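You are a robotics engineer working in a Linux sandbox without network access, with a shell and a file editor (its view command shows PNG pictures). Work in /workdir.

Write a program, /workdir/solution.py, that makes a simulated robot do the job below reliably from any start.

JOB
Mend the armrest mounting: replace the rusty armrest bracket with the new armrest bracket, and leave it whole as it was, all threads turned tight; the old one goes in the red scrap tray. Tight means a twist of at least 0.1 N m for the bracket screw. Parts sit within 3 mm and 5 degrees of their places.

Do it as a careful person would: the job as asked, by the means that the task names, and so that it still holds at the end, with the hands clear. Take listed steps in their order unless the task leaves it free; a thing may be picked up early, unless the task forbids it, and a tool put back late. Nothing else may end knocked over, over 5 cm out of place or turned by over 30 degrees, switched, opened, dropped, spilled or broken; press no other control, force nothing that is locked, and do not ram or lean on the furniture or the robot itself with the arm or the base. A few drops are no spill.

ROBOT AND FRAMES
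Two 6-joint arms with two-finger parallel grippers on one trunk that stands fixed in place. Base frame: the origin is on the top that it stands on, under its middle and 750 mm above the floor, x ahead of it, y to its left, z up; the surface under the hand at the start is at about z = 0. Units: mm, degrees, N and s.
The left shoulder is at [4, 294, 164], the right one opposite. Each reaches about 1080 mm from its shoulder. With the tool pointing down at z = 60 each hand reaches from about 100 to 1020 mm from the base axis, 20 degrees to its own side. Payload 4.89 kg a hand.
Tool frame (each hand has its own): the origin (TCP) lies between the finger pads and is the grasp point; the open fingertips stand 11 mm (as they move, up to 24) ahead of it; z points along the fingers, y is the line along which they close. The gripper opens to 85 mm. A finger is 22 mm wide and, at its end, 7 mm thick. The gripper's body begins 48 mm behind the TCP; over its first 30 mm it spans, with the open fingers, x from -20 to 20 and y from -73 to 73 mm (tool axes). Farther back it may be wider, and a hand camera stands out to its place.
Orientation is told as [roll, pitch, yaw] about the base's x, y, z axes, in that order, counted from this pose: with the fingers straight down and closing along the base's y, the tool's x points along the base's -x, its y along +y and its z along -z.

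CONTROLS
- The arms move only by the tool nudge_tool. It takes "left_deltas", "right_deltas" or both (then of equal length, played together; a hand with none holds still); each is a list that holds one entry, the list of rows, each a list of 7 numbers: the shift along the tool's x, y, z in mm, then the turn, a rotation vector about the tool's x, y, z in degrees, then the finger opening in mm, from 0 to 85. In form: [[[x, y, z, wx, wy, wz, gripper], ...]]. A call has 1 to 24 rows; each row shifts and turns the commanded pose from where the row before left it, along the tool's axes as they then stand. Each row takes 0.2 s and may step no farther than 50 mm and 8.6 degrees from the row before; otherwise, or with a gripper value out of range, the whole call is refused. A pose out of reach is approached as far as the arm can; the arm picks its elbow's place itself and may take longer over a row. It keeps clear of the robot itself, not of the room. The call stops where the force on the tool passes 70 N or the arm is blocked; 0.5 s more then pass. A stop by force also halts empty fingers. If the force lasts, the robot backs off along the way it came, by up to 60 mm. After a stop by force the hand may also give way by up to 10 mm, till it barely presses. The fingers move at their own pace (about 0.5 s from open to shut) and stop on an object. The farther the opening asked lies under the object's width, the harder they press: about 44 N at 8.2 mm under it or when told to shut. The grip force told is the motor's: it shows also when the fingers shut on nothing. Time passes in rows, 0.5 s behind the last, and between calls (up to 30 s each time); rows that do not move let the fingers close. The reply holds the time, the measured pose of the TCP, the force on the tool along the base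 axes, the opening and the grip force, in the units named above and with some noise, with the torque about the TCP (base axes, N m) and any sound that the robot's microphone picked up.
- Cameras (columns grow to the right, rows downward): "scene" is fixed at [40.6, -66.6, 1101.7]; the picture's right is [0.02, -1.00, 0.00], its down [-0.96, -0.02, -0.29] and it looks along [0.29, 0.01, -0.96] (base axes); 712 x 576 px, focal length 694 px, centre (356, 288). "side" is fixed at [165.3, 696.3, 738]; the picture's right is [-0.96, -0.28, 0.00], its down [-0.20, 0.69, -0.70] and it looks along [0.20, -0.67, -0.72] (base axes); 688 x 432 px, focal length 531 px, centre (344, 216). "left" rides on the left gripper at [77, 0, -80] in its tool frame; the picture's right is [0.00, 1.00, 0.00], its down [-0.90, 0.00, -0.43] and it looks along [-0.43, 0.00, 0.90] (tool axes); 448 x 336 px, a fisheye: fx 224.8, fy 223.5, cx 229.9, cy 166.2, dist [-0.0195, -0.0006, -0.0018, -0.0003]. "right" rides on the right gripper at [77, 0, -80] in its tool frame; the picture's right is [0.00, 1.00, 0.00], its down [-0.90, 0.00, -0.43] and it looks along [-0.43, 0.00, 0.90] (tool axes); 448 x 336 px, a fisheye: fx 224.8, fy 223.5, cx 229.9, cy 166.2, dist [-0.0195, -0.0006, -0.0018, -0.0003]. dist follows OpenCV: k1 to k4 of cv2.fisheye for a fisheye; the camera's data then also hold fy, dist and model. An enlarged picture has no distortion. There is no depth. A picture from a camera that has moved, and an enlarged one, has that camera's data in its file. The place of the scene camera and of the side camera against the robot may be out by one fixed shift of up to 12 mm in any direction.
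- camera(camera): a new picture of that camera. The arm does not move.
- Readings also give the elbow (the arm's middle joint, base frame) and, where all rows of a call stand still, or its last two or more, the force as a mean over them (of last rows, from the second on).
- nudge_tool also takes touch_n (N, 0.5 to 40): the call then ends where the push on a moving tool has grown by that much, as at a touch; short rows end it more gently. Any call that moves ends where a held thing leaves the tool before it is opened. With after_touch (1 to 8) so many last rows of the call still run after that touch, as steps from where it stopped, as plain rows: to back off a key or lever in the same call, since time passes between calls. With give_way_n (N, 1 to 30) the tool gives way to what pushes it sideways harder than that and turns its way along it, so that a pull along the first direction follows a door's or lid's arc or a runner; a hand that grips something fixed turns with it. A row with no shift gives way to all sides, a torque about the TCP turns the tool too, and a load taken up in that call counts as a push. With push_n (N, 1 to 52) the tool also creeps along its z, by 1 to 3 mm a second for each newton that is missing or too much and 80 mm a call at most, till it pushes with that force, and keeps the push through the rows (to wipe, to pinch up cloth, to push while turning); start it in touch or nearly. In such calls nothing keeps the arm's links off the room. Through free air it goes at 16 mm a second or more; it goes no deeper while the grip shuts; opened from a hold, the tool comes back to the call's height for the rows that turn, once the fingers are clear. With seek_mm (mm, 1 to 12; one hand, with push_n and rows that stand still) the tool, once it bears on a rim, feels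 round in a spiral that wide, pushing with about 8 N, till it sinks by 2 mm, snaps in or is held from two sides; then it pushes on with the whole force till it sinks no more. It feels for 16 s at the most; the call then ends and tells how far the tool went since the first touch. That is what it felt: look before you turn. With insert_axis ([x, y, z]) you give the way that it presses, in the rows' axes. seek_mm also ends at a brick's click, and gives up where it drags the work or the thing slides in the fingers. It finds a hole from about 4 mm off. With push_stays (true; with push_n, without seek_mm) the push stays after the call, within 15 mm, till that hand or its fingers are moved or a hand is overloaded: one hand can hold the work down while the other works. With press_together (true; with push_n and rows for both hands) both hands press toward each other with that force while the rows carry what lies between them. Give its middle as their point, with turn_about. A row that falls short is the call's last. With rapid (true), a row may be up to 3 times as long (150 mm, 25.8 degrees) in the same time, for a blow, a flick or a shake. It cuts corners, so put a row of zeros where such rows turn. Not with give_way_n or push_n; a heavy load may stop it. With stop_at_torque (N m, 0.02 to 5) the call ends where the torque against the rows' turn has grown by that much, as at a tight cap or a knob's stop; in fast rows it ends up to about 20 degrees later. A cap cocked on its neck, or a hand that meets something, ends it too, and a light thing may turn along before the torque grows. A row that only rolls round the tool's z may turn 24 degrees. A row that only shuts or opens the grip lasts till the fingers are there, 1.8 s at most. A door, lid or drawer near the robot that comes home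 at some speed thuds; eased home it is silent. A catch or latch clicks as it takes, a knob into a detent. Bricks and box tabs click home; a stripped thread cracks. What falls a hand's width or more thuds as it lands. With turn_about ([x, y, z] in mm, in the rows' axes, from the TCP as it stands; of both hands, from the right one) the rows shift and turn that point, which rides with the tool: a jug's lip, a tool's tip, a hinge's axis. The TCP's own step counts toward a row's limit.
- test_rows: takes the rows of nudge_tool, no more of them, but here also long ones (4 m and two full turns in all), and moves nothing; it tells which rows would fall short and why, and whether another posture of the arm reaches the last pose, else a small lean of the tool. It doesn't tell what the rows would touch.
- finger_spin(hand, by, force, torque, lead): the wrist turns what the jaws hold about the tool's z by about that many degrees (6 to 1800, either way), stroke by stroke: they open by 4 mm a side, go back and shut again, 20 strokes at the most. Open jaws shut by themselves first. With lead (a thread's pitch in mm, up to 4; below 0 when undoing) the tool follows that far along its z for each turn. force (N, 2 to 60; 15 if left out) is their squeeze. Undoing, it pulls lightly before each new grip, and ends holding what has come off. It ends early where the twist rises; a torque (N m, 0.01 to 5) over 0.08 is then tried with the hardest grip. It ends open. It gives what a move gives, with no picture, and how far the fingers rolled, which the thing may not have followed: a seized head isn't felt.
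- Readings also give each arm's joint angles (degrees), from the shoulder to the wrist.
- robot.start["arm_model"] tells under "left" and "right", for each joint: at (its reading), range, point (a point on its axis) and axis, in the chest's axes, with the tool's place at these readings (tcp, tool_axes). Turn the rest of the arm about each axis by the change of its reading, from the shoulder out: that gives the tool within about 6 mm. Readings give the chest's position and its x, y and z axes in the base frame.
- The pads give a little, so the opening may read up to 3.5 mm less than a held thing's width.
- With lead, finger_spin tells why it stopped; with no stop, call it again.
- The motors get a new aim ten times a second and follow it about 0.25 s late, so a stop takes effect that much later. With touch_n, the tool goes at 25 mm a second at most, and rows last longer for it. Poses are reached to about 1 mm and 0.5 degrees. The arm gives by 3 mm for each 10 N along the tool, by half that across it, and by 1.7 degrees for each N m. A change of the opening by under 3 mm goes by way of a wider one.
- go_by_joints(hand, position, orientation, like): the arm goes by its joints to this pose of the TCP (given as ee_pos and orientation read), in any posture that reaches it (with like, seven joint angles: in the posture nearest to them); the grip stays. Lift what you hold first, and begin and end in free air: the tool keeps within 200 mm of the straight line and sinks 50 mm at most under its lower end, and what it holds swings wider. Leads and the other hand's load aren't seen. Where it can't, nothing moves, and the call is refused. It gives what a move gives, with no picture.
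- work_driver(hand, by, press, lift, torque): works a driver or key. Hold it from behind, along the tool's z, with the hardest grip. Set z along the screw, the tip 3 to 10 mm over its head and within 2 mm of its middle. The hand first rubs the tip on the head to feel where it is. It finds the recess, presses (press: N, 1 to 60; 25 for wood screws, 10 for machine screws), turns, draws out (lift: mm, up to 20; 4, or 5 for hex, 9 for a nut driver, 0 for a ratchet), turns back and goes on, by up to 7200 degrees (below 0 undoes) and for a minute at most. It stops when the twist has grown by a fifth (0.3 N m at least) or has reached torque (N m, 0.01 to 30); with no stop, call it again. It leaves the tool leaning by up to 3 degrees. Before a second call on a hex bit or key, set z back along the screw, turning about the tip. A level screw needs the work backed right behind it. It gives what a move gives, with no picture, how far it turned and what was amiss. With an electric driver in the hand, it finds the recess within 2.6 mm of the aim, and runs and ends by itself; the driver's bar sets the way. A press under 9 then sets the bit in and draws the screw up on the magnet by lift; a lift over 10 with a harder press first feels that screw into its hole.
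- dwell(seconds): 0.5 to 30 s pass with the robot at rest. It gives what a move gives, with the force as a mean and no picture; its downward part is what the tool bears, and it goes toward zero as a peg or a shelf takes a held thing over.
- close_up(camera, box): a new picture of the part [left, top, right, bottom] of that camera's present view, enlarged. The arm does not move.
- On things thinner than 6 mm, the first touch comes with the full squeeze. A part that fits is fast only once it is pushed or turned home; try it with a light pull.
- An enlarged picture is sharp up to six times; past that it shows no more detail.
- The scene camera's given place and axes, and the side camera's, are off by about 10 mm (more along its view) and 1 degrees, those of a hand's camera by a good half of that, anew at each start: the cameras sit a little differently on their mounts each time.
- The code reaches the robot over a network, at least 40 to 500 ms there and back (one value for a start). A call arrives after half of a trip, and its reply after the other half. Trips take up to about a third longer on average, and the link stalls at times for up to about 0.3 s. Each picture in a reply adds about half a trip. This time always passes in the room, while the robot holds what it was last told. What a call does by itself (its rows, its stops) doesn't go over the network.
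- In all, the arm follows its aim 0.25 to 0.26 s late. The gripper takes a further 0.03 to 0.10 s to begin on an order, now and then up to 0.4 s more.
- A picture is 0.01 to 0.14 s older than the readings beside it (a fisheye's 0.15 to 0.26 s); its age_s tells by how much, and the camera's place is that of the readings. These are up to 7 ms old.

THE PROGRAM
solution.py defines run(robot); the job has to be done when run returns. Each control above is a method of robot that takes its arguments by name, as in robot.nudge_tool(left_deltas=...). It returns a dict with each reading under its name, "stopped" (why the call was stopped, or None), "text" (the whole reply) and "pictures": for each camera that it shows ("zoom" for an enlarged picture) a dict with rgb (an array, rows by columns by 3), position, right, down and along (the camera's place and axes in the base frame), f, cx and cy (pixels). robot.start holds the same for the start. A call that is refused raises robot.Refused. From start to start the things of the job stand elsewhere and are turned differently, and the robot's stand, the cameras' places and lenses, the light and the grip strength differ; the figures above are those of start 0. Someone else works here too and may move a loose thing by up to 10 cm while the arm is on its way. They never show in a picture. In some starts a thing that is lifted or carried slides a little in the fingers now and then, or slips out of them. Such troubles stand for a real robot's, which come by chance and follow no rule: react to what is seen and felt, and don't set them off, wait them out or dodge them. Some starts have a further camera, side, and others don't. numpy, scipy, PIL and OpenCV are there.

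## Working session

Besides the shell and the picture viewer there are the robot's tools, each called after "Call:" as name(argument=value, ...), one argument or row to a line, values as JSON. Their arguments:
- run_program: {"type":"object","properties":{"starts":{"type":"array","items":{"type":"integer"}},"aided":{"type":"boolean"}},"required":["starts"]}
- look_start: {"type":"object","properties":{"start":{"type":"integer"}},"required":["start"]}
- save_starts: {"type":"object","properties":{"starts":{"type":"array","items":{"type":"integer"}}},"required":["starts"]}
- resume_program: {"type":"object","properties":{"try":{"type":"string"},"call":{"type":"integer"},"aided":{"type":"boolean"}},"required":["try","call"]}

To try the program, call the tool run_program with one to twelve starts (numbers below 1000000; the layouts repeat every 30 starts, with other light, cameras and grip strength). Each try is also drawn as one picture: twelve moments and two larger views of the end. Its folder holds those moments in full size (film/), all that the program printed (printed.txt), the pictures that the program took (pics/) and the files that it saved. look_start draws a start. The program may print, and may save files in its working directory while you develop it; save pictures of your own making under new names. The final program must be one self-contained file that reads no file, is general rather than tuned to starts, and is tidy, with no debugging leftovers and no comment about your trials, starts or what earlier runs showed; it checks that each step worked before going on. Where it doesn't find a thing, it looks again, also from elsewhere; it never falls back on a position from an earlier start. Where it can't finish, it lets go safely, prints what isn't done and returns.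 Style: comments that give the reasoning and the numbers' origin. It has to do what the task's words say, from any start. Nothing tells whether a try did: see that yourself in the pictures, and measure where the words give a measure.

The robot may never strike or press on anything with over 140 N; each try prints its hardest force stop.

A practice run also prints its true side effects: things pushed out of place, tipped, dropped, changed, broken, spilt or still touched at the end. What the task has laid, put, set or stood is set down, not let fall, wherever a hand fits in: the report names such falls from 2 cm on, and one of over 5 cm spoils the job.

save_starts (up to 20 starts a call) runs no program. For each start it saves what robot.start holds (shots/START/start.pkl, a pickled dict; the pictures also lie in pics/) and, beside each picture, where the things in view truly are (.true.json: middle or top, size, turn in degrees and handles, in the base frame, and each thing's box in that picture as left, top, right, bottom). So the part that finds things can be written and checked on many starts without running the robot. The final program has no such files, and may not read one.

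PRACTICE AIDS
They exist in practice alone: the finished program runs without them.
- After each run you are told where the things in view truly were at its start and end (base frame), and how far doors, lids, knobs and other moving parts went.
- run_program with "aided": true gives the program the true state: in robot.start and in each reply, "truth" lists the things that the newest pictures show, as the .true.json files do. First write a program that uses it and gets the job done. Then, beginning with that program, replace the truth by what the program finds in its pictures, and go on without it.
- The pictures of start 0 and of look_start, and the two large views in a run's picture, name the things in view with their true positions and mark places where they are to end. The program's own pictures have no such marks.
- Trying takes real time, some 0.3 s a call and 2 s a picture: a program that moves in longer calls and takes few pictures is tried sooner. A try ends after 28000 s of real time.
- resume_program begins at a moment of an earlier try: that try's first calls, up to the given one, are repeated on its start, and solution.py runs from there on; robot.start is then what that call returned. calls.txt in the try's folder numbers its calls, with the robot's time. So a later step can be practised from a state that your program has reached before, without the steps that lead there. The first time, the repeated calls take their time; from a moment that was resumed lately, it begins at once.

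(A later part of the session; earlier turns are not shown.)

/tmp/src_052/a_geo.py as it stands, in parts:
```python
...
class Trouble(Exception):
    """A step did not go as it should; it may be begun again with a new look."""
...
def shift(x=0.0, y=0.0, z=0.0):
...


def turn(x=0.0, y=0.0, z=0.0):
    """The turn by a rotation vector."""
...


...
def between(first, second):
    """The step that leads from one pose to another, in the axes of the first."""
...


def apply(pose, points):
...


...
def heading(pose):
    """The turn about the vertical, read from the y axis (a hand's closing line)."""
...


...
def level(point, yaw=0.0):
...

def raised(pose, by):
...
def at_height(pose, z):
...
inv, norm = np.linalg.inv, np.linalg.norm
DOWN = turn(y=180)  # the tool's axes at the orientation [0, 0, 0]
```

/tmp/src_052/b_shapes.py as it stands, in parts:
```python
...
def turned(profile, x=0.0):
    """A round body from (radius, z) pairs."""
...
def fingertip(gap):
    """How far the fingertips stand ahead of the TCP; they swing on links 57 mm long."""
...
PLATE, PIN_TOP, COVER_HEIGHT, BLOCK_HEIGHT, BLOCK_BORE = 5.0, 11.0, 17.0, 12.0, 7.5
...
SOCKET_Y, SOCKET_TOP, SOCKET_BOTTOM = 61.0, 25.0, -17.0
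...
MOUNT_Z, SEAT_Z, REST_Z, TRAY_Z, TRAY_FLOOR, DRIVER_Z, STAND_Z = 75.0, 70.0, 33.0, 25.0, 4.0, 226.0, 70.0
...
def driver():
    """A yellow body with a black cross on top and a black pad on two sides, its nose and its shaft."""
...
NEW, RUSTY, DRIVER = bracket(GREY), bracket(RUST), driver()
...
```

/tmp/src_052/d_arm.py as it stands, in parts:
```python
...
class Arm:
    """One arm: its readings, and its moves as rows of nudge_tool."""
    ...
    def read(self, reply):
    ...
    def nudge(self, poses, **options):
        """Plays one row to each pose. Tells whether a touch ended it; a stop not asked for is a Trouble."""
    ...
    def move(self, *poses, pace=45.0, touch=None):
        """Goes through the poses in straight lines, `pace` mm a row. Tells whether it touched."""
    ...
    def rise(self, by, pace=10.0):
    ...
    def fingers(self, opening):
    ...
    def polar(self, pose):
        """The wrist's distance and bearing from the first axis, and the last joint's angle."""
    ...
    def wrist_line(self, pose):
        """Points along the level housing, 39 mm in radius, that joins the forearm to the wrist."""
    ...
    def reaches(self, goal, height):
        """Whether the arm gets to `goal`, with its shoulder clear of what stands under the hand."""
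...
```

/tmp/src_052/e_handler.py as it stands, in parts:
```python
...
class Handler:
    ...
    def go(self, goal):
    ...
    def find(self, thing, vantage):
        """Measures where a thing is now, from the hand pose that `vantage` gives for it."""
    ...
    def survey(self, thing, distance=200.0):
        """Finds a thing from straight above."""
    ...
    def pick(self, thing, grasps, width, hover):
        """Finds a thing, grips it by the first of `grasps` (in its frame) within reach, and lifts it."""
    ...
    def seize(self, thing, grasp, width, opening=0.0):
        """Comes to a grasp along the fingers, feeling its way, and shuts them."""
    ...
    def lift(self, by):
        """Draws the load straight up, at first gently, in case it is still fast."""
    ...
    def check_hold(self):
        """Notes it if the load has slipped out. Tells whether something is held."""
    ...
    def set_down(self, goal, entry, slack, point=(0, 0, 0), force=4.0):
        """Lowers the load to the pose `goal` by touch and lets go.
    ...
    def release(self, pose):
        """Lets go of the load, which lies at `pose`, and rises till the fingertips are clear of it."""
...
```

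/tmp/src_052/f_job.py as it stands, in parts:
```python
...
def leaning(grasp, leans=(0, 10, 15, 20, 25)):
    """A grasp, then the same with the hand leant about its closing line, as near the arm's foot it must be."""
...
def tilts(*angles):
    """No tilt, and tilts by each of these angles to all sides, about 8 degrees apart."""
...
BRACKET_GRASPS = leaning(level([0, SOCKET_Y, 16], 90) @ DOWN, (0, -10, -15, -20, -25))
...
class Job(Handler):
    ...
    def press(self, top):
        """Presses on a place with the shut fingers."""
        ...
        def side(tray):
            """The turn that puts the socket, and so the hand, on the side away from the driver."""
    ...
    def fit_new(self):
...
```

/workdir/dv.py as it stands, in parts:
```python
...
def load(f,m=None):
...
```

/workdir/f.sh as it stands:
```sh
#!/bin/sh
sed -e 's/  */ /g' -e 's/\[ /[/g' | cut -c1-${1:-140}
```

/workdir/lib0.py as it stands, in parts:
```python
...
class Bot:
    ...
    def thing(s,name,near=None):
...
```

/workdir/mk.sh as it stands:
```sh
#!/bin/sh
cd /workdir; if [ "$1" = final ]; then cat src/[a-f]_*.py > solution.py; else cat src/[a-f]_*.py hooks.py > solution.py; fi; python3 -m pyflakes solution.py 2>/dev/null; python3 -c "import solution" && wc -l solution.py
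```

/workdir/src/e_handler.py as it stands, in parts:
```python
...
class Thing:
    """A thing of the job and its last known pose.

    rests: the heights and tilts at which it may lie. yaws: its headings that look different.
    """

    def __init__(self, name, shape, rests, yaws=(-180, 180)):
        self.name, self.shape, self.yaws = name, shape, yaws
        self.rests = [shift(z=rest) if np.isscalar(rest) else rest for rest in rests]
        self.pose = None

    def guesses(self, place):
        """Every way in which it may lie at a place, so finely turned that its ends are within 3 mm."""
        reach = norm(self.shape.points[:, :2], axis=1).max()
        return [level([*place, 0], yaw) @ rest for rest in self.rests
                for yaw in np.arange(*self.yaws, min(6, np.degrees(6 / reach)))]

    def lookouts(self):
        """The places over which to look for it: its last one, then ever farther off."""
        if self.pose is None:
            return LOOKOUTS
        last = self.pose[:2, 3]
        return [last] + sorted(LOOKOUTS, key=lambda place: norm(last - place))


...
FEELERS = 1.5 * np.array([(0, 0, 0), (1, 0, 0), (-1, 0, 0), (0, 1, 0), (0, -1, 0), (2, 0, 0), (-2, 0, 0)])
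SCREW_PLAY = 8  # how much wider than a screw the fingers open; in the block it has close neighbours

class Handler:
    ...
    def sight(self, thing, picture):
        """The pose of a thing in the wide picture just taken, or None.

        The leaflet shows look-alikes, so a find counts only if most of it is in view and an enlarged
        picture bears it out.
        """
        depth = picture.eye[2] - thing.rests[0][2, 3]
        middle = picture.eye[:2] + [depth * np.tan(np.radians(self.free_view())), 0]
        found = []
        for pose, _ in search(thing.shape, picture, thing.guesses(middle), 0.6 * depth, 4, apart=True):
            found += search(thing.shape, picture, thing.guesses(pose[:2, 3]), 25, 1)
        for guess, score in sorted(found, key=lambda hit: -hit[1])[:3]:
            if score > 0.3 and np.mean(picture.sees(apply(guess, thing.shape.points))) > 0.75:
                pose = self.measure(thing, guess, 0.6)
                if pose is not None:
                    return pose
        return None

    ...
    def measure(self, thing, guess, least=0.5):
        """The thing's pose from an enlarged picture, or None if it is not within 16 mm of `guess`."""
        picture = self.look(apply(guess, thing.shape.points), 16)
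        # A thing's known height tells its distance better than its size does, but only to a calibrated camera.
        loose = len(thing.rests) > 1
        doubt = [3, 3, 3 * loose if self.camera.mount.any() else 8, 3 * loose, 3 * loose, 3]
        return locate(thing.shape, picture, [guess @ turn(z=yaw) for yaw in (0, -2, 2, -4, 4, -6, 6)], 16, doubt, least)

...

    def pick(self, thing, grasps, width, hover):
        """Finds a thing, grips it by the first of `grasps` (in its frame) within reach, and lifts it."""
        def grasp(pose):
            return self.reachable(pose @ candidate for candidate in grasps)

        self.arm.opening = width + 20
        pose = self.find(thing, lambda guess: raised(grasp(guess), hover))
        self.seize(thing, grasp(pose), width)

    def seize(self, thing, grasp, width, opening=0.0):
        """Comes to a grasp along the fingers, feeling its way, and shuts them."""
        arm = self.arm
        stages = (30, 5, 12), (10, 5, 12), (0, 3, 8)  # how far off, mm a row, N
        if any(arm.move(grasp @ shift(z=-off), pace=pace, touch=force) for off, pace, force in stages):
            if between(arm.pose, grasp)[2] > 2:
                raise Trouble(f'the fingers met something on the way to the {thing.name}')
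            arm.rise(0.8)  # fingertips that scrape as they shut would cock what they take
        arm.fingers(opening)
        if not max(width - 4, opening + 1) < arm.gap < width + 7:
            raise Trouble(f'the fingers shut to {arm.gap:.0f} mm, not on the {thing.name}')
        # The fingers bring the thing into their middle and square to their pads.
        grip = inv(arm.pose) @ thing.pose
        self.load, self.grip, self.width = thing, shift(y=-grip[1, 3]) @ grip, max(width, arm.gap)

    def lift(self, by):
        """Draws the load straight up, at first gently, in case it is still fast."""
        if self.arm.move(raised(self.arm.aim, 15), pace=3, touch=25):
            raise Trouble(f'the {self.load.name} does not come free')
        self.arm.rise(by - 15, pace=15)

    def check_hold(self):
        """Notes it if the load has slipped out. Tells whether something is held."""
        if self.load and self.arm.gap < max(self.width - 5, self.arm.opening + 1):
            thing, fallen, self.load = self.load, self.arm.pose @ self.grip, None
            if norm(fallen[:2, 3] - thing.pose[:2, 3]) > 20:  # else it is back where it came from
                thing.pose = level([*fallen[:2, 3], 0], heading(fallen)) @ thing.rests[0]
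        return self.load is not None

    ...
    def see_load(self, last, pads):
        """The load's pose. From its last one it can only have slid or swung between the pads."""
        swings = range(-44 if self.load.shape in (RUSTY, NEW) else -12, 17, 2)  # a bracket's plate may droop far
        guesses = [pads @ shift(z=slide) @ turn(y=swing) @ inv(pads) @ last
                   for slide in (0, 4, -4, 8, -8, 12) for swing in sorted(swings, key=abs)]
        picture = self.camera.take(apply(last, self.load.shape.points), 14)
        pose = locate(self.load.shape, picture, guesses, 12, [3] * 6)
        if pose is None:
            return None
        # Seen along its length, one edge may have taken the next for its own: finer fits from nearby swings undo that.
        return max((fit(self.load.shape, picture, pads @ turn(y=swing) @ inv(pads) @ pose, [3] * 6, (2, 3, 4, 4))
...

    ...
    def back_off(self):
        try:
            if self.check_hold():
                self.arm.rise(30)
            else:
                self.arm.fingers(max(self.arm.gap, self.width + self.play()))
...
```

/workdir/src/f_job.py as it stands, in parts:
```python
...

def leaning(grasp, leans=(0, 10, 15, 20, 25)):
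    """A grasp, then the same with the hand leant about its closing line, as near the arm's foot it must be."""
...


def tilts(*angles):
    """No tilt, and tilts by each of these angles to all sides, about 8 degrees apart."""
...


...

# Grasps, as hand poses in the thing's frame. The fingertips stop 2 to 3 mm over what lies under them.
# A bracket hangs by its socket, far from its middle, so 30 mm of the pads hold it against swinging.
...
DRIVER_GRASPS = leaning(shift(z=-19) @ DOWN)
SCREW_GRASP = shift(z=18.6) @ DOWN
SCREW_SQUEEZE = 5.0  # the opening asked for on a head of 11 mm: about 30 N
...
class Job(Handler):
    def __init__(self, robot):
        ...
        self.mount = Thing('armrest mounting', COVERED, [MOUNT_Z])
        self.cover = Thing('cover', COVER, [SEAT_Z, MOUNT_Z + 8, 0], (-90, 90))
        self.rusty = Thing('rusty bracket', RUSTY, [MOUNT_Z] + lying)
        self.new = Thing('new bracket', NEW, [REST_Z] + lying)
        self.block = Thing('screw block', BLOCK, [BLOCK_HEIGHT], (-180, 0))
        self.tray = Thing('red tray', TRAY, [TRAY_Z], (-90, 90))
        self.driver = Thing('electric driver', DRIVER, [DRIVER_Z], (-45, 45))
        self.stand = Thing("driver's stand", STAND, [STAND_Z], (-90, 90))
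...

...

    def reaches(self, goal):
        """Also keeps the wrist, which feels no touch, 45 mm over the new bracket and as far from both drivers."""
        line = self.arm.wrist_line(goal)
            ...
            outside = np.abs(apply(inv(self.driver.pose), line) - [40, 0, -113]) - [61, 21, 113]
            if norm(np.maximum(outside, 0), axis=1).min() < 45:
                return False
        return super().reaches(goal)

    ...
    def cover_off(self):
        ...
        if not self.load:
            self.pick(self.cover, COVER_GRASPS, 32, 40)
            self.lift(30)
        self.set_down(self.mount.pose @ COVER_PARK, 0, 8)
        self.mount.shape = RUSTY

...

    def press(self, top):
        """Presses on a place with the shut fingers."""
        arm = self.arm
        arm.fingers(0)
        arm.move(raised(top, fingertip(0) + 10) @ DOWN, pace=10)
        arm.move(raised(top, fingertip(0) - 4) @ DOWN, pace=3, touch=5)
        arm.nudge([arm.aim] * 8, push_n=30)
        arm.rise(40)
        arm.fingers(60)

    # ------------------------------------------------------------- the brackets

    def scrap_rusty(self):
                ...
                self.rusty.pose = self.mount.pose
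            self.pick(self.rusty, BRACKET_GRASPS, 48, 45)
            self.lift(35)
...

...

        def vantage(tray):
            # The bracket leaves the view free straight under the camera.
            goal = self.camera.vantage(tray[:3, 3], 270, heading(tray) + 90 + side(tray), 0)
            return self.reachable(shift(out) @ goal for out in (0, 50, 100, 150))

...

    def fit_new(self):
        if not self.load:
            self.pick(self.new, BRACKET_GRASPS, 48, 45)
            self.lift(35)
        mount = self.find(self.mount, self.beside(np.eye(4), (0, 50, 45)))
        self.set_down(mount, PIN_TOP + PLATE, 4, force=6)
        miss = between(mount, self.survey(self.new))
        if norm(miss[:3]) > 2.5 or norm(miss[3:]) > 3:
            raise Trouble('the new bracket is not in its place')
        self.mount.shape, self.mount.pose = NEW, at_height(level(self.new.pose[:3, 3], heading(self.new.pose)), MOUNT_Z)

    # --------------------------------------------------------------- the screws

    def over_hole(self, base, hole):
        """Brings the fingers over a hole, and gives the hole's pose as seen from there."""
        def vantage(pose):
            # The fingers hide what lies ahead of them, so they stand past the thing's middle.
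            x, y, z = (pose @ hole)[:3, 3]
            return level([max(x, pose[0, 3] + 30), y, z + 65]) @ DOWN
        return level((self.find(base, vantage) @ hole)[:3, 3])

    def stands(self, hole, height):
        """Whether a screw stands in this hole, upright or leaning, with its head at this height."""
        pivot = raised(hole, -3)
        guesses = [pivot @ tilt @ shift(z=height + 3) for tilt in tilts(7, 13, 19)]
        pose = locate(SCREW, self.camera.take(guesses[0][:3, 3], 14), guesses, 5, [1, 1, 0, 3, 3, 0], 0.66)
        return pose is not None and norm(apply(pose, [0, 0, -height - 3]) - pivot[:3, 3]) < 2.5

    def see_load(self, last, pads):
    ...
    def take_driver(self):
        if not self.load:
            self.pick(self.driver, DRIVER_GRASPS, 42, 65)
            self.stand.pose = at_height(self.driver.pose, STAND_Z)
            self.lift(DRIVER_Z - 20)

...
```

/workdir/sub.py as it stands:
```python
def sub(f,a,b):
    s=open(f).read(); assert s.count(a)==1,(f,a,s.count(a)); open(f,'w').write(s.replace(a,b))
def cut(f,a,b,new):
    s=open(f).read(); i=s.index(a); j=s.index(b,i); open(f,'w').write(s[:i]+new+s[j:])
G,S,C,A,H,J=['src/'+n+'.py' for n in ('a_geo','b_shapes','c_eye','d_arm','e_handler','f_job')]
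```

```bash
cd /workdir; python3 - <<'E'
from sub import *
# driver may lean
sub(H,'''    rests: the heights and tilts at which it may lie. yaws: its headings that look different.
    """

    def __init__(self, name, shape, rests, yaws=(-180, 180)):
        self.name, self.shape, self.yaws = name, shape, yaws
''','''    rests: the heights and tilts at which it may lie. yaws: its headings that look different.
    sway: how far it may lean from these.
    """

    def __init__(self, name, shape, rests, yaws=(-180, 180), sway=0.0):
        self.name, self.shape, self.yaws, self.sway = name, shape, yaws, sway
''')
sub(H,'''        loose = len(thing.rests) > 1
        doubt = [3, 3, 3 * loose if self.camera.mount.any() else 8, 3 * loose, 3 * loose, 3]
''','''        doubt = [3, 3, 3 * (len(thing.rests) > 1) if self.camera.mount.any() else 8, thing.sway, thing.sway, 3]
''')
sub(J,"[SEAT_Z, MOUNT_Z + 8, 0], (-90, 90))","[SEAT_Z, MOUNT_Z + 8, 0], (-90, 90), sway=3)")
sub(J,"RUSTY, [MOUNT_Z] + lying)","RUSTY, [MOUNT_Z] + lying, sway=3)")
sub(J,"NEW, [REST_Z] + lying)","NEW, [REST_Z] + lying, sway=3)")
sub(J,"[DRIVER_Z], (-45, 45))","[DRIVER_Z], (-45, 45), sway=1.5)")
sub(J,'''            self.pick(self.driver, DRIVER_GRASPS, 42, 65)
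            self.stand.pose = at_height(self.driver.pose, STAND_Z)
''','''            self.pick(self.driver, DRIVER_GRASPS, 65)
            x, y, _ = apply(self.driver.pose, [0, 0, STAND_Z - DRIVER_Z])
            self.stand.pose = level([x, y, STAND_Z], heading(self.driver.pose))
''')
# grasps with widths
cut(H,'    def pick(self','    def seize(','''    def pick(self, thing, grasps, hover):
        """Finds a thing and grips it by the first of `grasps` (a hand pose in its frame, a width) within reach."""
        def choose(pose):
            for grasp, width in grasps:
                self.arm.opening = width + 20
                if self.reaches(pose @ grasp):
                    return pose @ grasp, width
            raise Trouble(f'the {thing.name} is out of reach')

        self.seize(thing, *choose(self.find(thing, lambda guess: raised(choose(guess)[0], hover))))

''')
sub(H,'''        # The fingers bring the thing into their middle and square to their pads.
        grip = inv(arm.pose) @ thing.pose
        self.load, self.grip, self.width = thing, shift(y=-grip[1, 3]) @ grip, max(width, arm.gap)
''','''        # The fingers bring the thing into their middle.
        self.grip = shift(y=-between(arm.pose, grasp)[1]) @ inv(arm.pose) @ thing.pose
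        self.load, self.width = thing, max(width, arm.gap)
''')
cut(H,'    def lift(self','    def check_hold(','''    def lift(self, by):
        """Draws the load straight up, at first gently. If it is caught, it is put back: the seat would come along."""
        arm, start, name = self.arm, self.arm.aim, self.load.name
        stuck = arm.move(raised(start, 15), pace=3, touch=25)
        arm.nudge([arm.aim] * 3)
        if stuck or -arm.force[2] > CAUGHT:
            arm.move(start, pace=2)
            self.release(arm.pose @ self.grip)
            raise Trouble(f'the {name} does not come free')
        arm.rise(by - 15, pace=15)

''')
sub(H,"SCREW_PLAY = 8 ","CAUGHT = 8.5  # N: the heaviest load, a bracket, weighs 4.6, and 5 more lift the seat's edge\nSCREW_PLAY = 8 ")
sub(H,'''                self.arm.rise(30)
            else:''','''                self.lift(30)
            else:''')
sub(H,'''        swings = range(-44 if self.load.shape in (RUSTY, NEW) else -12, 17, 2)  # a bracket's plate may droop far
''','''        swings = range(-44 if self.width > 45 else -12, 17, 2)  # a bracket held by its socket's ends may droop far
''')
cut(J,'def leaning(','def tilts(','''def socket_grasp(yaw, angle):
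    """A grasp across a bracket's socket, with the hand leant about the middle of what the pads hold."""
    return shift(0, SOCKET_Y, 14.2 + angle / 7) @ turn(y=angle) @ turn(z=yaw) @ shift(z=12) @ DOWN, 26


''')
cut(J,'# Grasps, as hand poses','SCREW_GRASP =','''# Grasps, as hand poses in the thing's frame, each with the width held. The fingertips stop 2 to 3 mm over what lies
# under them. Near the arm's foot the hand has to lean out.
LEANS = (0, 10, 15, 20, 25)
COVER_GRASPS = [(shift(z=28) @ DOWN, 32)]
DRIVER_GRASPS = [(shift(z=-19) @ DOWN @ turn(y=angle), 42) for angle in LEANS]
# A bracket hangs by its socket, 40 mm from its centre of mass. Held across the socket, it rests on the pads' faces.
# Held by the socket's ends, only their friction keeps it level, so that is the last choice.
END_GRASPS = [(level([0, SOCKET_Y, 16], 90) @ DOWN @ turn(y=-angle), 48) for angle in LEANS]
NEW_GRASPS = [socket_grasp(yaw, angle) for angle in LEANS for yaw in (0, 180)] + END_GRASPS
# The rusty one is turned round on its way to the tray, so the hand begins turned.
RUSTY_GRASPS = [socket_grasp(yaw, angle) for angle in LEANS for yaw in (180, 0)] + END_GRASPS
''')
s=open(J).read().replace('COVER_GRASPS, 32, 40','COVER_GRASPS, 40'); open(J,'w').write(s)
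sub(J,'self.pick(self.rusty, BRACKET_GRASPS, 48, 45)','self.pick(self.rusty, RUSTY_GRASPS, 45)')
sub(J,'''            # The bracket leaves the view free straight under the camera.
            goal = self.camera.vantage(tray[:3, 3], 270, heading(tray) + 90 + side(tray), 0)
''','''            # From this high the bracket stays over the driver's top, and leaves the view free under the camera.
            goal = self.camera.vantage(tray[:3, 3], 340, heading(tray @ inv(self.grip)) + side(tray), 0)
''')
cut(J,'    def fit_new(','    # --------------------------------------------------------------- the screws','''    def fit_new(self):
        def vantage(mount):
            # Held across its socket the bracket leaves the view free under the camera, else ahead of the fingers.
            if self.width > 45:
                return mount @ shift(0, 50, 45) @ inv(self.grip)
            return self.camera.vantage(mount[:3, 3], 190, heading(mount @ inv(self.grip)), 0)

        if not self.load and norm(between(self.mount.pose, self.new.pose)[:2]) < 12:
            self.press(self.mount.pose @ shift(y=-12))  # it was let go on the pins, and may hang there cocked
            if self.on_pins():
                return
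        if not self.load:
            self.pick(self.new, NEW_GRASPS, 45)
            self.lift(35)
        self.set_down(self.find(self.mount, vantage), PIN_TOP + PLATE, 4, force=6)
        if not self.on_pins():
            raise Trouble('the new bracket is not in its place')

    def on_pins(self):
        """Whether the new bracket lies in its place. If so, it stands for the mount from now on."""
        pose = self.survey(self.new)
        miss = between(self.mount.pose, pose)
        if norm(miss[:3]) > 2.5 or norm(miss[3:]) > 3:
            return False
        self.mount.shape, self.mount.pose = NEW, at_height(level(pose[:3, 3], heading(pose)), MOUNT_Z)
        return True

''')
cut(J,'    def press(self','    # ------------------------------------------------------------- the brackets','''    def press(self, top):
        """Presses on a place with the shut fingers. What is pressed may stand as high as the pins."""
        arm = self.arm
        arm.opening = 0
        self.go(raised(top, fingertip(0) + PIN_TOP + 15) @ DOWN)
        arm.move(raised(top, fingertip(0) - 4) @ DOWN, pace=3, touch=5)
        arm.nudge([arm.aim] * 8, push_n=30)
        arm.rise(40)
        arm.fingers(60)

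''')
sub(J,'''        """Also keeps the wrist, which feels no touch, 45 mm over the new bracket and as far from both drivers."""''',
'''        """Also keeps wrist and forearm, which feel no touch, clear of the new bracket and of both drivers."""''')
sub(J,'''            if norm(np.maximum(outside, 0), axis=1).min() < 45:
''','''            if np.any(norm(np.maximum(outside, 0), axis=1) < np.linspace(45, 75, len(line))):  # the forearm is thicker
''')
E
./mk.sh; awk 'length>120' src/*.py; cat > t51.py <<'E'
from dv import *
L=pickle.load(open('layouts.pkl','rb'))
a=Arm.__new__(Arm); a.foot=np.array([60,420.])
def clear(g,drv):
    line=a.wrist_line(g); o=np.abs(apply(inv(drv),line)-[40,0,-113])-[61,21,113]
    return (norm(np.maximum(o,0),axis=1)-np.linspace(45,75,8)).min()
for k,l in sorted(L.items()):
    t,d,m=l['red scrap tray'],l['electric cross screwdriver'],l['cross screwdriver']
    if not t: continue
    if not d: d=[m[0]-84*np.cos(np.radians(m[3])),m[1]-84*np.sin(np.radians(m[3])),0,m[3]]
    tray=level([t[0],t[1],25],t[3]+90); drv=level([d[0],d[1],226],d[3]); out=[]
    for tilt in (0,4,8,12,16):
        seat=tray@turn(y=tilt)@turn(z=180)@shift(y=-25); seat=raised(seat,TRAY_FLOOR-apply(seat,RUSTY.points)[:,2].min())
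        g=shift(-8)@seat@RUSTY_GRASPS[0][0]; out.append('%4.0f/%3.0f'%(clear(g,drv),a.polar(g)[0]))
    print('%2d'%k,t[:2],np.round(d[:2]),*out,'roll %.0f'%a.polar(g)[2])
E
python3 t51.py
```

```text
1756 solution.py
 0 (243.0, 256.0) [263. 429.]   11/266    9/278    8/292   10/305   17/319 roll 14
 1 (333.0, 404.0) [339. 538.]   80/270   64/288   49/307   38/325   32/343 roll -14
 2 (353.0, 395.0) [278. 539.]   14/290   10/309   10/327   15/345   21/363 roll -14
 4 (349.0, 358.0) [340. 546.]   54/301   45/318   38/335   34/352   36/369 roll -2
 5 (359.0, 264.0) [243. 427.]  -12/355   -4/368    2/382    8/396   16/410 roll 19
 6 (329.0, 334.0) [238. 490.]   -8/285   -0/302    6/320   13/338   21/355 roll -7
 7 (345.0, 410.0) [343. 551.]   76/281   61/299   47/318   37/336   31/354 roll -15
 9 (359.0, 397.0) [350. 525.]   60/295   46/314   34/332   25/350   23/368 roll -15
10 (256.0, 260.0) [317. 445.]   44/270   37/284   31/298   28/313   29/328 roll 10
12 (327.0, 393.0) [241. 532.]    8/267    5/285    7/303   13/321   20/339 roll -13
13 (273.0, 246.0) [262. 362.]   -8/292   -4/306    2/320    9/335   17/350 roll 12
14 (282.0, 284.0) [209. 472.]   -5/274    5/289   13/304   22/320   32/336 roll 6
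15 (294.0, 383.0) [260. 562.]   59/239   47/256   38/274   34/292   36/309 roll -11
16 (260.0, 388.0) [297. 543.]  129/199  108/217   88/236   72/254   60/272 roll -21
17 (354.0, 284.0) [359. 416.]   20/334   14/350   10/366   11/383   17/399 roll 7
18 (264.0, 271.0) [275. 417.]    8/273    6/285    6/298    9/311   16/325 roll 16
19 (287.0, 278.0) [278. 458.]    8/282    7/297    9/312   14/327   22/343 roll 8
20 (293.0, 342.0) [204. 493.]   -8/254   -1/271    5/287   12/304   20/320 roll -1
21 (339.0, 405.0) [323. 557.]   63/279   49/297   38/315   30/333   28/351 roll -10
22 (362.0, 369.0) [270. 521.]   -1/304    3/322    8/340   14/358   21/376 roll -12
23 (312.0, 333.0) [278. 482.]    9/280    6/295    5/310    9/325   17/341 roll 8
24 (323.0, 373.0) [263. 538.]   18/276   15/292   14/308   17/325   22/341 roll 1
27 (256.0, 392.0) [177. 543.]   35/198   24/216   19/234   21/252   27/269 roll -17
28 (311.0, 278.0) [265. 439.]   -6/289   -3/307    4/325   12/343   22/361 roll -10
29 (321.0, 340.0) [331. 484.]   50/281   39/298   30/314   23/331   22/347 roll 1
```

```bash
cd /workdir; python3 - <<'E'
from sub import *
cut(H,'    def lift(self','    def check_hold(','''    def lift(self, by):
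        """Draws the load straight up, at first gently. If it is caught, it is put back and let go."""
        arm, start, thing = self.arm, self.arm.aim, self.load
        arm.move(raised(start, 15), pace=3, touch=25)
        arm.nudge([arm.aim] * 3)
        if -arm.force[2] > thing.weight + 3.5:  # 5 N are enough to lift the seat's edge
            arm.move(start, pace=2)
            self.release(arm.pose @ self.grip)
            raise Trouble(f'the {thing.name} does not come free')
        arm.rise(by - 15, pace=15)

''')
sub(H,"CAUGHT = 8.5  # N: the heaviest load, a bracket, weighs 4.6, and 5 more lift the seat's edge\n","")
sub(H,"    sway: how far it may lean from these.\n","    sway: how far it may lean from these. weight: in N, as the wrist feels it.\n")
sub(H,'''yaws=(-180, 180), sway=0.0):
        self.name, self.shape, self.yaws, self.sway = name, shape, yaws, sway
''','''yaws=(-180, 180), sway=0.0, weight=0.0):
        self.name, self.shape, self.yaws, self.sway, self.weight = name, shape, yaws, sway, weight
''')
sub(J,"(-90, 90), sway=3)","(-90, 90), sway=3, weight=1.5)")
sub(J,"[MOUNT_Z] + lying, sway=3)","[MOUNT_Z] + lying, sway=3, weight=4.6)")
sub(J,"[REST_Z] + lying, sway=3)","[REST_Z] + lying, sway=3, weight=4.6)")
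sub(J,"sway=1.5)","sway=1.5, weight=3.5)")
sub(H,'''    def reaches(self, goal):
        return''','''    def admits(self, pose):
        """Whether a thing of the job can lie at this pose."""
        return True

    def reaches(self, goal):
        return''')
sub(H,'''        for guess, score in sorted(found, key=lambda hit: -hit[1])[:3]:
''','''        for guess, score in sorted((hit for hit in found if self.admits(hit[0])), key=lambda hit: -hit[1])[:3]:
''')
sub(J,'''    def reaches(self, goal):
''','''    def admits(self, pose):
        """The bracket on the seat's other side, 310 mm from the mount, only looks like the new one."""
        return self.mount.pose is None or norm(between(self.mount.pose, pose)[:2] - [0, -310]) > 30

    def reaches(self, goal):
''')
E
./mk.sh; awk 'length>120' src/*.py
for d in runs/040_* runs/044_* runs/046_* runs/047_* runs/050_* runs/052_*; do f=$d/dev.txt; [ -f $f ] || f=$d/printed.txt; grep -E "^(done|trouble|stopped)" $f | grep -B1 -E "left the tool|slipped" | grep -E "^done" | sed "s|^|$d |" | cut -c1-70; done
python3 - <<'E'
import pickle,glob,numpy as np
M=pickle.load(open('runs/040_start31/moves.pkl','rb'))
print([round(m[9][2],1) for m in M if m[0]=='left' and m[4][2,3]>m[2][2,3]+10][:70])
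E
```

```text
1763 solution.py
runs/040_start34 done: the driver put back   [t 196, call 124]
runs/044_start130 done: drop   [t 291, call 185]
runs/046_start12 done: the cover taken off   [t 172, call 109]
runs/046_start13 done: drop   [t 203, call 136]
runs/046_start16 done: the things found   [t 62, call 44]
runs/046_start17 done: drop   [t 153, call 120]
runs/047_start214 done: the rusty bracket in the tray
runs/052_start223 done: the driver put back
[0.0, 0.0, -0.1, -0.8, 0.1, 0.7, 0.1, 0.3, -0.5, -0.9, -2.9, -3.1, -2.8, -3.1, -4.0, -3.7, 0.0, 0.8, 0.5, -0.4, -0.6, 0.6, 0.5, 0.7, 0.1, 0.0, -5.6, -4.8, -5.1, -1.2, -0.9, 0.7, -4.8, -3.6, -5.5, -0.7, 0.2, 0.0, -0.5, -0.4, 0.3, 0.5, -0.6, 0.0, -0.7, -0.7, 0.4, -3.2, -3.4, -4.4, -2.7, -2.9, -3.4, -3.2, -3.5, -2.8, -1.0, -0.7, -0.6, 0.2, -0.2, 0.3, 0.1]
```

```bash
cd /workdir; sed -i 's/sway=3, weight=1.5)/sway=3, weight=1.0)/; s/sway=1.5, weight=3.5)/sway=1.5, weight=3.2)/' src/f_job.py; ./mk.sh; cat runs/047_start214/printed.txt | cut -c1-150 | tail -18
```

```text
1763 solution.py
done: screw 1 undone
done: screw 2 undone
done: screw 3 undone
done: the driver put back
done: screw 1 taken out
done: screw 2 taken out
done: screw 3 taken out
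done: the rusty bracket in the tray
trouble: stopped in row 8 (left hand): the held thing left the tool; the commanded pose is now the measured one
done: the new bracket on the pins
done: screw 3 put in
done: screw 2 put in
done: screw 1 put in
done: screw 1 driven tight
done: screw 2 driven tight
done: screw 3 driven tight
done: the driver put back
done: the cover put on
```

Call:
run_program(
  starts=[222,223,214,226],
  aided=true,
)

```text
start 222: the program ran to its end; ended at 744 s after 521 calls; force stops 0; side effects: none; picture: runs/056_start222/film.png
truly, at the start (base frame, mm): armrest bracket middle [246.0, 204.0, 37.0], turned -74.0 degrees; armrest bracket middle [405.0, -330.0, 79.0], turned 90.0 degrees; screw cover middle [405.0, 5.0, 84.0], turned -90.0 degrees; screw cover middle [405.0, -305.0, 84.0], turned -90.0 degrees; rusty armrest bracket middle [405.0, 30.0, 79.0], turned -90.0 degrees; scrap top [327.0, 393.0, 4.0], turned -90.0 degrees; seat leaflet middle [595.0, 306.0, 133.0], turned -90.0 degrees; typist seat middle [405.0, -150.0, 43.0], turned -90.0 degrees; screw block middle [465.0, 190.0, 6.0], turned -90.0 degrees; red scrap tray middle [327.0, 393.0, 13.0], turned -90.0 degrees; bracket rest middle [246.0, 204.0, 14.0], turned -74.0 degrees; cross screwdriver middle [325.0, 536.0, 101.0], turned 3.0 degrees; electric cross screwdriver middle [241.0, 532.0, 159.0], turned 3.0 degrees
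truly, at the end (base frame, mm): armrest bracket middle [406.0, 32.0, 79.0], turned -90.0 degrees; armrest bracket middle [405.0, -329.0, 79.0], turned 90.0 degrees; bracket screw middle [339.0, 7.0, 71.0], turned -30.0 degrees; bracket screw middle [405.0, 6.0, 71.0], turned 100.0 degrees; bracket screw middle [469.0, 16.0, 79.0], turned -153.0 degrees; screw cover middle [446.0, -104.0, 79.0], turned -90.0 degrees; screw cover middle [405.0, -304.0, 84.0], turned -90.0 degrees; rusty armrest bracket middle [328.0, 391.0, 21.0], turned 90.0 degrees; scrap top [327.0, 393.0, 4.0], turned -90.0 degrees; electric cross screwdriver middle [243.0, 531.0, 159.0], turned 3.0 degrees; way bar (green end pushed in: it drives in; red: o middle [242.0, 526.0, 109.0], slid to 5.0 (shut -5.0, open 5.0); cross screwdriver middle [325.0, 536.0, 101.0], turned 3.0 degrees; electric cross screwdriver shaft middle [241.0, 531.0, 55.0], turned to 9048.2 degrees (shut 0.0, open 360.0); tool block middle [283.0, 534.0, 35.0], turned 3.0 degrees; red scrap tray middle [327.0, 393.0, 13.0], turned -90.0 degrees; bracket rest middle [246.0, 204.0, 14.0], turned -74.0 degrees
truly, parts that move: way bar (green end pushed in: it drives in; red: o slides from -5 (shut) to 5 (open) mm: -5 at the start, -5 to 5 on the way, 5 at the end; electric cross screwdriver shaft turns from 0 (shut) to 360 (open) degrees: 0 at the start, 0 to 14853.9 on the way, 9048.2 at the end
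trouble: the screw has not come to its stop   [t 600, call 421]
trouble: the bit met no screw   [t 614, call 431]
trouble: the bit met no screw   [t 628, call 441]
trouble: the bit met no screw   [t 642, call 451]
trouble: the bit met no screw   [t 656, call 461]
trouble: the bit met no screw   [t 671, call 471]
trouble: the bit met no screw   [t 685, call 481]
trouble: the bit met no screw   [t 699, call 491]
trouble: the bit met no screw   [t 713, call 501]
stopped: the bit met no screw   [t 717, call 504]
not done: screw 3 driven tight; the driver put back; the cover put on   [t 717, call 504]

start 223: the program ran to its end; ended at 864 s after 527 calls; force stops 0; side effects: none; picture: runs/056_start223/film.png
truly, at the start (base frame, mm): armrest bracket middle [175.0, 75.0, 37.0], turned -83.0 degrees; armrest bracket middle [355.0, -430.0, 79.0], turned 90.0 degrees; screw cover middle [355.0, -95.0, 84.0], turned -90.0 degrees; screw cover middle [355.0, -405.0, 84.0], turned -90.0 degrees; rusty armrest bracket middle [355.0, -70.0, 79.0], turned -90.0 degrees; scrap top [273.0, 246.0, 4.0], turned -93.0 degrees; typist seat middle [355.0, -250.0, 43.0], turned -90.0 degrees; seat leaflet middle [563.0, 230.0, 133.0], turned -95.0 degrees; screw block middle [415.0, 90.0, 6.0], turned -90.0 degrees; cross screwdriver middle [343.0, 356.0, 101.0], turned -6.0 degrees; electric cross screwdriver middle [262.0, 362.0, 159.0], turned 9.0 degrees
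truly, at the end (base frame, mm): armrest bracket middle [356.0, -71.0, 79.0], turned -90.0 degrees; armrest bracket middle [355.0, -430.0, 79.0], turned 90.0 degrees; screw cover middle [355.0, -95.0, 84.0], turned -90.0 degrees; screw cover middle [355.0, -405.0, 84.0], turned -90.0 degrees; rusty armrest bracket middle [271.0, 245.0, 21.0], turned 89.0 degrees; scrap top [273.0, 246.0, 4.0], turned -93.0 degrees; typist seat middle [355.0, -250.0, 43.0], turned -90.0 degrees; screw block middle [415.0, 90.0, 6.0], turned -90.0 degrees; bracket rest middle [175.0, 75.0, 14.0], turned -83.0 degrees; seat leaflet middle [564.0, 230.0, 133.0], turned -95.0 degrees
truly, parts that move: way bar (green end pushed in: it drives in; red: o slides from -5 (shut) to 5 (open) mm: -5 at the start, -5 to 5 on the way, 5 at the end; electric cross screwdriver shaft turns from 0 (shut) to 360 (open) degrees: 0 at the start, -0.2 to 15475.7 on the way, 7010.6 at the end
trouble: the bit met no screw   [t 132, call 87]
trouble: the screw stopped 5.8 mm short of its place   [t 359, call 219]

start 214: the program ran to its end; ended at 934 s after 538 calls; force stops 0; side effects: none; picture: runs/056_start214/film.png
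truly, at the start (base frame, mm): armrest bracket middle [323.0, 178.0, 37.0], turned -82.0 degrees; armrest bracket middle [405.0, -330.0, 79.0], turned 90.0 degrees; screw cover middle [405.0, 5.0, 84.0], turned -90.0 degrees; screw cover middle [405.0, -305.0, 84.0], turned -90.0 degrees; rusty armrest bracket middle [405.0, 30.0, 79.0], turned -90.0 degrees; scrap top [349.0, 358.0, 4.0], turned -85.0 degrees; seat leaflet middle [606.0, 354.0, 133.0], turned -89.0 degrees; typist seat middle [405.0, -150.0, 43.0], turned -90.0 degrees; screw block middle [465.0, 190.0, 6.0], turned -90.0 degrees; cross screwdriver middle [422.0, 529.0, 101.0], turned -11.0 degrees; electric cross screwdriver middle [340.0, 546.0, 159.0], turned -11.0 degrees; bracket rest middle [323.0, 178.0, 14.0], turned -82.0 degrees; red scrap tray middle [349.0, 358.0, 13.0], turned -85.0 degrees; way bar (green end pushed in: it drives in; red: o middle [341.0, 550.0, 108.0], slid to -5.0 (shut -5.0, open 5.0); tool block middle [382.0, 537.0, 35.0], turned -11.0 degrees; electric cross screwdriver shaft middle [340.0, 545.0, 55.0], turned to 0.0 degrees (shut 0.0, open 360.0)
truly, at the end (base frame, mm): armrest bracket middle [409.0, 31.0, 79.0], turned -91.0 degrees; armrest bracket middle [404.0, -329.0, 79.0], turned 89.0 degrees; screw cover middle [409.0, 6.0, 84.0], turned -91.0 degrees; screw cover middle [404.0, -304.0, 84.0], turned -91.0 degrees; rusty armrest bracket middle [348.0, 358.0, 21.0], turned 95.0 degrees; scrap top [349.0, 358.0, 4.0], turned -85.0 degrees; typist seat middle [407.0, -149.0, 43.0], turned -91.0 degrees; screw block middle [465.0, 192.0, 6.0], turned -90.0 degrees; bracket rest middle [323.0, 178.0, 14.0], turned -82.0 degrees; seat leaflet middle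 [606.0, 354.0, 133.0], turned -89.0 degrees
truly, parts that move: way bar (green end pushed in: it drives in; red: o slides from -5 (shut) to 5 (open) mm: -5 at the start, -5 to 5 on the way, 5 at the end; electric cross screwdriver shaft turns from 0 (shut) to 360 (open) degrees: 0 at the start, 0 to 15553.6 on the way, 7530.6 at the end
trouble: the screw has slipped out   [t 293, call 165]

start 226: the program ran to its end; ended at 697 s after 493 calls; force stops 0; side effects: none; picture: runs/056_start226/film.png
truly, at the start (base frame, mm): armrest bracket middle [153.0, 222.0, 37.0], turned -86.0 degrees; armrest bracket middle [355.0, -330.0, 79.0], turned 90.0 degrees; screw cover middle [355.0, 5.0, 84.0], turned -90.0 degrees; screw cover middle [355.0, -305.0, 84.0], turned -90.0 degrees; rusty armrest bracket middle [355.0, 30.0, 79.0], turned -90.0 degrees; scrap top [260.0, 388.0, 4.0], turned -98.0 degrees; seat leaflet middle [572.0, 324.0, 133.0], turned -90.0 degrees; typist seat middle [355.0, -150.0, 43.0], turned -90.0 degrees; cross screwdriver middle [380.0, 555.0, 101.0], turned 8.0 degrees; electric cross screwdriver middle [297.0, 543.0, 159.0], turned 8.0 degrees; screw block middle [415.0, 190.0, 6.0], turned -90.0 degrees; way bar (green end pushed in: it drives in; red: o middle [296.0, 548.0, 108.0], slid to -5.0 (shut -5.0, open 5.0); tool block middle [339.0, 548.0, 35.0], turned 8.0 degrees; electric cross screwdriver shaft middle [297.0, 543.0, 55.0], turned to 0.0 degrees (shut 0.0, open 360.0); red scrap tray middle [260.0, 388.0, 13.0], turned -98.0 degrees
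truly, at the end (base frame, mm): armrest bracket middle [356.0, 29.0, 79.0], turned -90.0 degrees; armrest bracket middle [355.0, -330.0, 79.0], turned 90.0 degrees; screw cover middle [355.0, 5.0, 84.0], turned -90.0 degrees; screw cover middle [355.0, -305.0, 84.0], turned -90.0 degrees; rusty armrest bracket middle [259.0, 388.0, 21.0], turned 83.0 degrees; scrap top [260.0, 388.0, 4.0], turned -98.0 degrees; typist seat middle [355.0, -150.0, 43.0], turned -90.0 degrees; screw block middle [415.0, 190.0, 6.0], turned -90.0 degrees; bracket rest middle [153.0, 222.0, 14.0], turned -86.0 degrees; seat leaflet middle [572.0, 324.0, 133.0], turned -90.0 degrees
truly, parts that move: way bar (green end pushed in: it drives in; red: o slides from -5 (shut) to 5 (open) mm: -5 at the start, -5 to 5 on the way, 5 at the end; electric cross screwdriver shaft turns from 0 (shut) to 360 (open) degrees: 0 at the start, 0 to 14899.4 on the way, 7745 at the end
trouble: the hand has not got to where it was sent   [t 352, call 249]
```

```bash
cd /workdir; awk '/rusty bracket in the tray/{f=1} f' runs/056_start222/dev.txt | ./f.sh 190 | head -95
```

```text
done: the rusty bracket in the tray [t 329, call 229]
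 p053 NEW OK [253.1 180.5 32.8] 16.1 [0.86, 0.88] [1.0, 1.0] err [0.1 0.5 -0.2] tilt 0/0
 grip t 339.8 [235.1, 238.6, 59.9] [-0.4, -0.3, 16.2] F [0.9, -0.5, -0.2] T [0.08, 0.06, 0.08] gap 26.0 
 p054 BARE OK [405.1 6.3 75. ] 0.0 [0.87, 0.87] [1.0, 1.0] err [0.1 1.3 0. ] tilt 0/0
 p055 NEW OK [402.7 7. 102.3] 0.3 [0.94, 0.94] [1.0, 1.0] err [-0.4 1. 0.2] tilt 1/1
 touch t 359.6 [404.8, 66.6, 101.8] [-0.4, -0.2, -0.1] F [-0.9, -0.1, -2.9] T [0.07, -0.14, -0.02] gap 26.0 
 release: off [-0.1 0.1 0. -0.1 -0.2 -0.2]
 p056 NEW OK [405.9 6.7 75.3] -0.1 [0.93, 0.93] [1.0, 1.0] err [-0. 0.7 0. ] tilt 0/1
done: the new bracket on the pins [t 364, call 254]
 p057 BLOCK OK [463.9 190.2 12. ] -90.2 [0.8, 0.8] [1.0] err [-0.1 0.2 -0. ] tilt 0/0
 p058 SCREW OK [464.6 157.2 19.4] -0.1 [0.5, 0.83] [1.0] err [1.1 1.3 -0.1] tilt 0/4
 grip t 375.0 [462.9, 155.8, 37.5] [0.0, 0.1, -0.1] F [-0.5, -0.3, -0.3] T [0.02, 0.01, -0.02] gap 10.6 
 p059 NEW OK [405.3 6.7 75. ] -0.1 [0.92, 0.92] [1.0, 1.0] err [-0.7 0.7 0. ] tilt 0/0
 p060 SCREW NONE [471.3 6.8 103.4] -0.0 [0.75, 0.82] [1.0] err [-0.7 -0.2 0.9] tilt 0/0
 touch t 390.4 [470.4, 6.9, 103.4] [-0.1, -0.1, 0.0] F [-0.2, -0.4, 0.8] T [0.0, 0.0, -0.01] gap 10.6 
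 release: off [0.1 0.3 -0.1 -0.1 -0.2 0.1]
 p061 SCREW OK [476.7 6.3 85. ] 0.3 [0.52, 0.66] [0.8] err [0.7 1.1 0.8] tilt 37/15
done: screw 3 put in [t 393, call 276]
 p062 BLOCK OK [463.6 190.2 12. ] -90.2 [0.69, 0.72] [1.0] err [-0.4 0.2 -0. ] tilt 0/0
 p063 SCREW OK [462.8 191.2 19.5] 0.0 [0.52, 0.86] [1.0] err [0.1 1.3 0. ] tilt 0/2
 grip t 404.7 [464.3, 189.9, 36.3] [-0.1, -0.3, 0.0] F [-0.5, 0.0, -0.2] T [-0.03, -0.01, -0.04] gap 10.3 
 p064 NEW OK [405.6 6.7 75. ] -0.1 [0.94, 0.94] [1.0, 1.0] err [-0.3 0.7 0. ] tilt 0/0
 p065 SCREW OK [405.6 5.9 101.9] 0.1 [0.58, 0.85] [1.0] err [-0.3 0.9 0.4] tilt 0/1
 touch t 419.0 [405.9, 7.1, 105.3] [-0.4, -0.2, 0.1] F [-0.1, -0.3, 0.1] T [-0.02, 0.02, 0.01] gap 10.3 
 touch t 422.0 [407.4, 6.4, 103.6] [-0.6, -0.2, 0.1] F [-0.8, -2.8, 0.1] T [-0.04, 0.0, 0.03] gap 10.8 
 release: off [1. -0.5 1.3 -0.5 0.1 0.1]
 p066 SCREW OK [404.6 6.4 85.4] -0.0 [0.4, 0.91] [1.0] err [-0. 0.5 -0.1] tilt 0/3
done: screw 2 put in [t 425, call 300]
 p067 BLOCK OK [464. 190.3 12. ] -90.2 [0.95, 0.95] [1.0] err [0. 0.3 -0. ] tilt 0/0
 p068 SCREW OK [464. 225.6 19.5] 0.0 [0.48, 0.84] [1.0] err [0.2 0.7 -0. ] tilt 0/2
 grip t 435.2 [464.0, 224.8, 38.6] [0.0, 0.3, 0.1] F [0.4, 0.5, -0.3] T [0.02, 0.02, 0.03] gap 10.8 
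 p069 NEW OK [407. 7.6 75. ] 0.5 [0.91, 0.91] [1.0, 1.0] err [1.8 1.6 0. ] tilt 0/0
 p070 SCREW OK [341.1 8.9 100. ] -0.5 [0.55, 0.8] [1.0] err [0.4 0.8 0.5] tilt 0/2
 touch t 449.3 [341.0, 7.3, 109.5] [-0.1, 0.3, 0.1] F [-1.1, 0.6, -0.2] T [0.02, -0.02, 0.02] gap 10.8 
 touch t 452.4 [341.9, 6.9, 109.6] [-0.1, 0.3, 0.1] F [-0.6, -0.2, 0.3] T [0.01, -0.04, -0.01] gap 10.8 
 touch t 456.9 [339.3, 6.6, 105.1] [-0.4, 0.3, 0.1] F [-0.7, -0.3, -0.4] T [-0.02, 0.03, 0.04] gap 10.8 
 release: off [-1.5 -0.6 0.5 -0.4 -0. 0. ]
 p071 SCREW OK [338.9 7.4 85.5] 0.0 [0.52, 0.91] [1.0] err [0.2 1.5 0. ] tilt 0/2
done: screw 1 put in [t 459, call 328]
 p072 DRIVER OK [243.6 528.8 226. ] 3.5 [0.95, 0.95] [1.0] err [0.9 1.3 0.1] tilt None/1
 grip t 471.4 [243.2, 530.1, 207.2] [1.2, 0.7, 3.4] F [-0.5, 0.6, -0.1] T [0.04, -0.04, 0.0] gap 41.9 
 p073 DRIVER OK [419.9 41.3 451.3] 44.7 [0.95, 0.95] [1.0] err [0.8 1.5 0.3] tilt None/1
 > heard: click t 493.3
 p076 NEW OK [405.9 7.5 75. ] -0.1 [0.9, 0.9] [1.0, 1.0] err [-0. 0.5 0. ] tilt 0/0
 p077 DRIVER OK [341.5 8.6 317.9] -0.2 [0.94, 0.94] [1.0] err [0.3 1.6 -0.1] tilt None/0
 touch t 510.2 [339.2, 6.0, 284.0] [0.7, -0.1, -0.2] F [-0.7, 0.3, -3.3] T [0.04, 0.04, -0.01] gap 41.9 
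 in: 284.0/-0 284.0/2 283.9/4 283.4/3 282.5/5 281.9/4 281.2/4 280.4/4 279.8/4 279.2/4 278.2/8 277.2/4 276.5/7 T [-0.06, -0.03, 0.46] True
done: screw 1 driven tight [t 529, call 369]
 p078 NEW OK [406.1 7.9 75. ] -0.1 [0.95, 0.95] [1.0, 1.0] err [0.1 0.9 0. ] tilt 0/0
 p079 DRIVER OK [405.8 7.3 319.3] 0.2 [0.96, 0.96] [0.9] err [-0. 1.1 0.3] tilt None/1
 touch t 537.7 [406.4, 6.7, 284.0] [0.1, -0.5, -0.2] F [-0.1, -0.6, -2.8] T [-0.01, 0.04, 0.03] gap 41.9 
 in: 283.6/-1 283.4/-0 283.3/3 283.3/2 283.1/5 282.4/4 281.8/5 280.8/7 279.8/3 279.0/6 278.2/4 277.4/6 277.0/7 275.5/5 275.6/6 273.9/7 T [-0.16, 0.03, 0.38] True
done: screw 2 driven tight [t 561, call 393]
 p080 NEW OK [406.1 7.8 75. ] -0.2 [0.84, 0.84] [1.0, 1.0] err [0.1 0.8 0. ] tilt 0/0
 p081 DRIVER OK [473.3 6.5 320.8] -0.4 [0.96, 0.96] [1.0] err [0. 1.1 -0.2] tilt None/1
 touch t 571.1 [472.8, 6.4, 276.7] [0.1, -1.5, -0.3] F [-1.0, -0.9, -2.9] T [-0.1, 0.05, 0.04] gap 41.9 
 in: 276.5/-2 276.1/1 275.7/-3 274.4/-1 272.5/-2 272.5/0 272.5/0 272.5/2 272.5/6 268.5/-3 268.5/-3 267.2/-4 266.1/-2 266.0/-1 265.8/-0 263.7/-1 263.7/-3 262.7/-2 261.9/-4 260.7/-4 T [-0.1, 0
trouble: the screw has not come to its stop [t 600, call 421]
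 p082 NEW OK [405.7 7.6 75. ] -0.2 [0.85, 0.85] [1.0, 1.0] err [-0.2 0.6 0. ] tilt 0/0
 p083 DRIVER OK [470.7 8.6 317.7] -0.2 [0.97, 0.97] [1.0] err [-0.7 0.7 -0.3] tilt None/0
trouble: the bit met no screw [t 614, call 431]
 p084 NEW OK [406.1 7.8 75. ] -0.2 [0.82, 0.82] [1.0, 1.0] err [0.2 0.8 0. ] tilt 0/0
 p085 DRIVER OK [472.9 5.8 318.7] -0.2 [0.98, 0.98] [1.0] err [-0.4 0.9 -0.3] tilt None/0
trouble: the bit met no screw [t 628, call 441]
 p086 NEW OK [405.8 7.5 75. ] -0.2 [0.82, 0.84] [1.0, 1.0] err [-0.1 0.5 0. ] tilt 0/0
 p087 DRIVER OK [470.8 8.8 317. ] -0.2 [0.97, 0.97] [1.0] err [-0.6 1.7 -0. ] tilt None/0
trouble: the bit met no screw [t 642, call 451]
 p088 NEW OK [405.9 7.8 75. ] -0.2 [0.81, 0.82] [1.0, 1.0] err [0. 0.8 0. ] tilt 0/0
 p089 DRIVER OK [471.1 7.6 318.1] -0.2 [0.97, 0.97] [1.0] err [-0.1 1. 0.1] tilt None/0
trouble: the bit met no screw [t 656, call 461]
 p090 NEW OK [406. 7.5 75. ] -0.2 [0.82, 0.82] [1.0, 1.0] err [0.1 0.5 0. ] tilt 0/0
 p091 DRIVER OK [473.7 7.9 317.4] -0.2 [0.96, 0.96] [1.0] err [-0. 1.6 0.4] tilt None/0
trouble: the bit met no screw [t 671, call 471]
 p092 NEW OK [406.3 7.6 75. ] -0.2 [0.79, 0.8] [1.0, 1.0] err [0.3 0.6 0. ] tilt 0/0
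 p093 DRIVER OK [471.6 7.3 318.7] -0.2 [0.97, 0.97] [1.0] err [-0.2 0.5 -0.3] tilt None/0
trouble: the bit met no screw [t 685, call 481]
 p094 NEW OK [405.6 7.5 75. ] -0.2 [0.81, 0.81] [1.0, 1.0] err [-0.3 0.5 0. ] tilt 0/0
 p095 DRIVER OK [472.4 8.1 317.2] -0.1 [0.97, 0.97] [1.0] err [-0.4 1.2 0.2] tilt None/0
trouble: the bit met no screw [t 699, call 491]
 p096 NEW OK [406.2 7.6 75. ] -0.2 [0.82, 0.82] [1.0, 1.0] err [0.3 0.6 0. ] tilt 0/0
 p097 DRIVER OK [471.4 8.5 317.1] -0.1 [0.97, 0.97] [1.0] err [-0.3 1.5 0.1] tilt None/0
trouble: the bit met no screw [t 713, call 501]
stopped: the bit met no screw [t 717, call 504]
not done: screw 3 driven tight; the driver put back; the cover put on [t 717, call 504]
 p098 STAND OK [242. 531.8 70. ] 3.2 [0.92, 0.92] [1.0] err [0.9 0.1 0. ] tilt 0/0
 p099 DRIVER OK [242.3 530.3 303.1] 3.1 [0.97, 0.97] [1.0] err [-0.3 1.4 0.1] tilt None/0
 touch t 740.4 [242.3, 531.2, 203.7] [0.0, -1.0, 3.0] F [-2.7, 0.3, -2.9] T [0.01, 0.26, 0.02] gap 41.9 
 release: off [0.8 0.3 -0. -0.1 0.4 -0.2]
```

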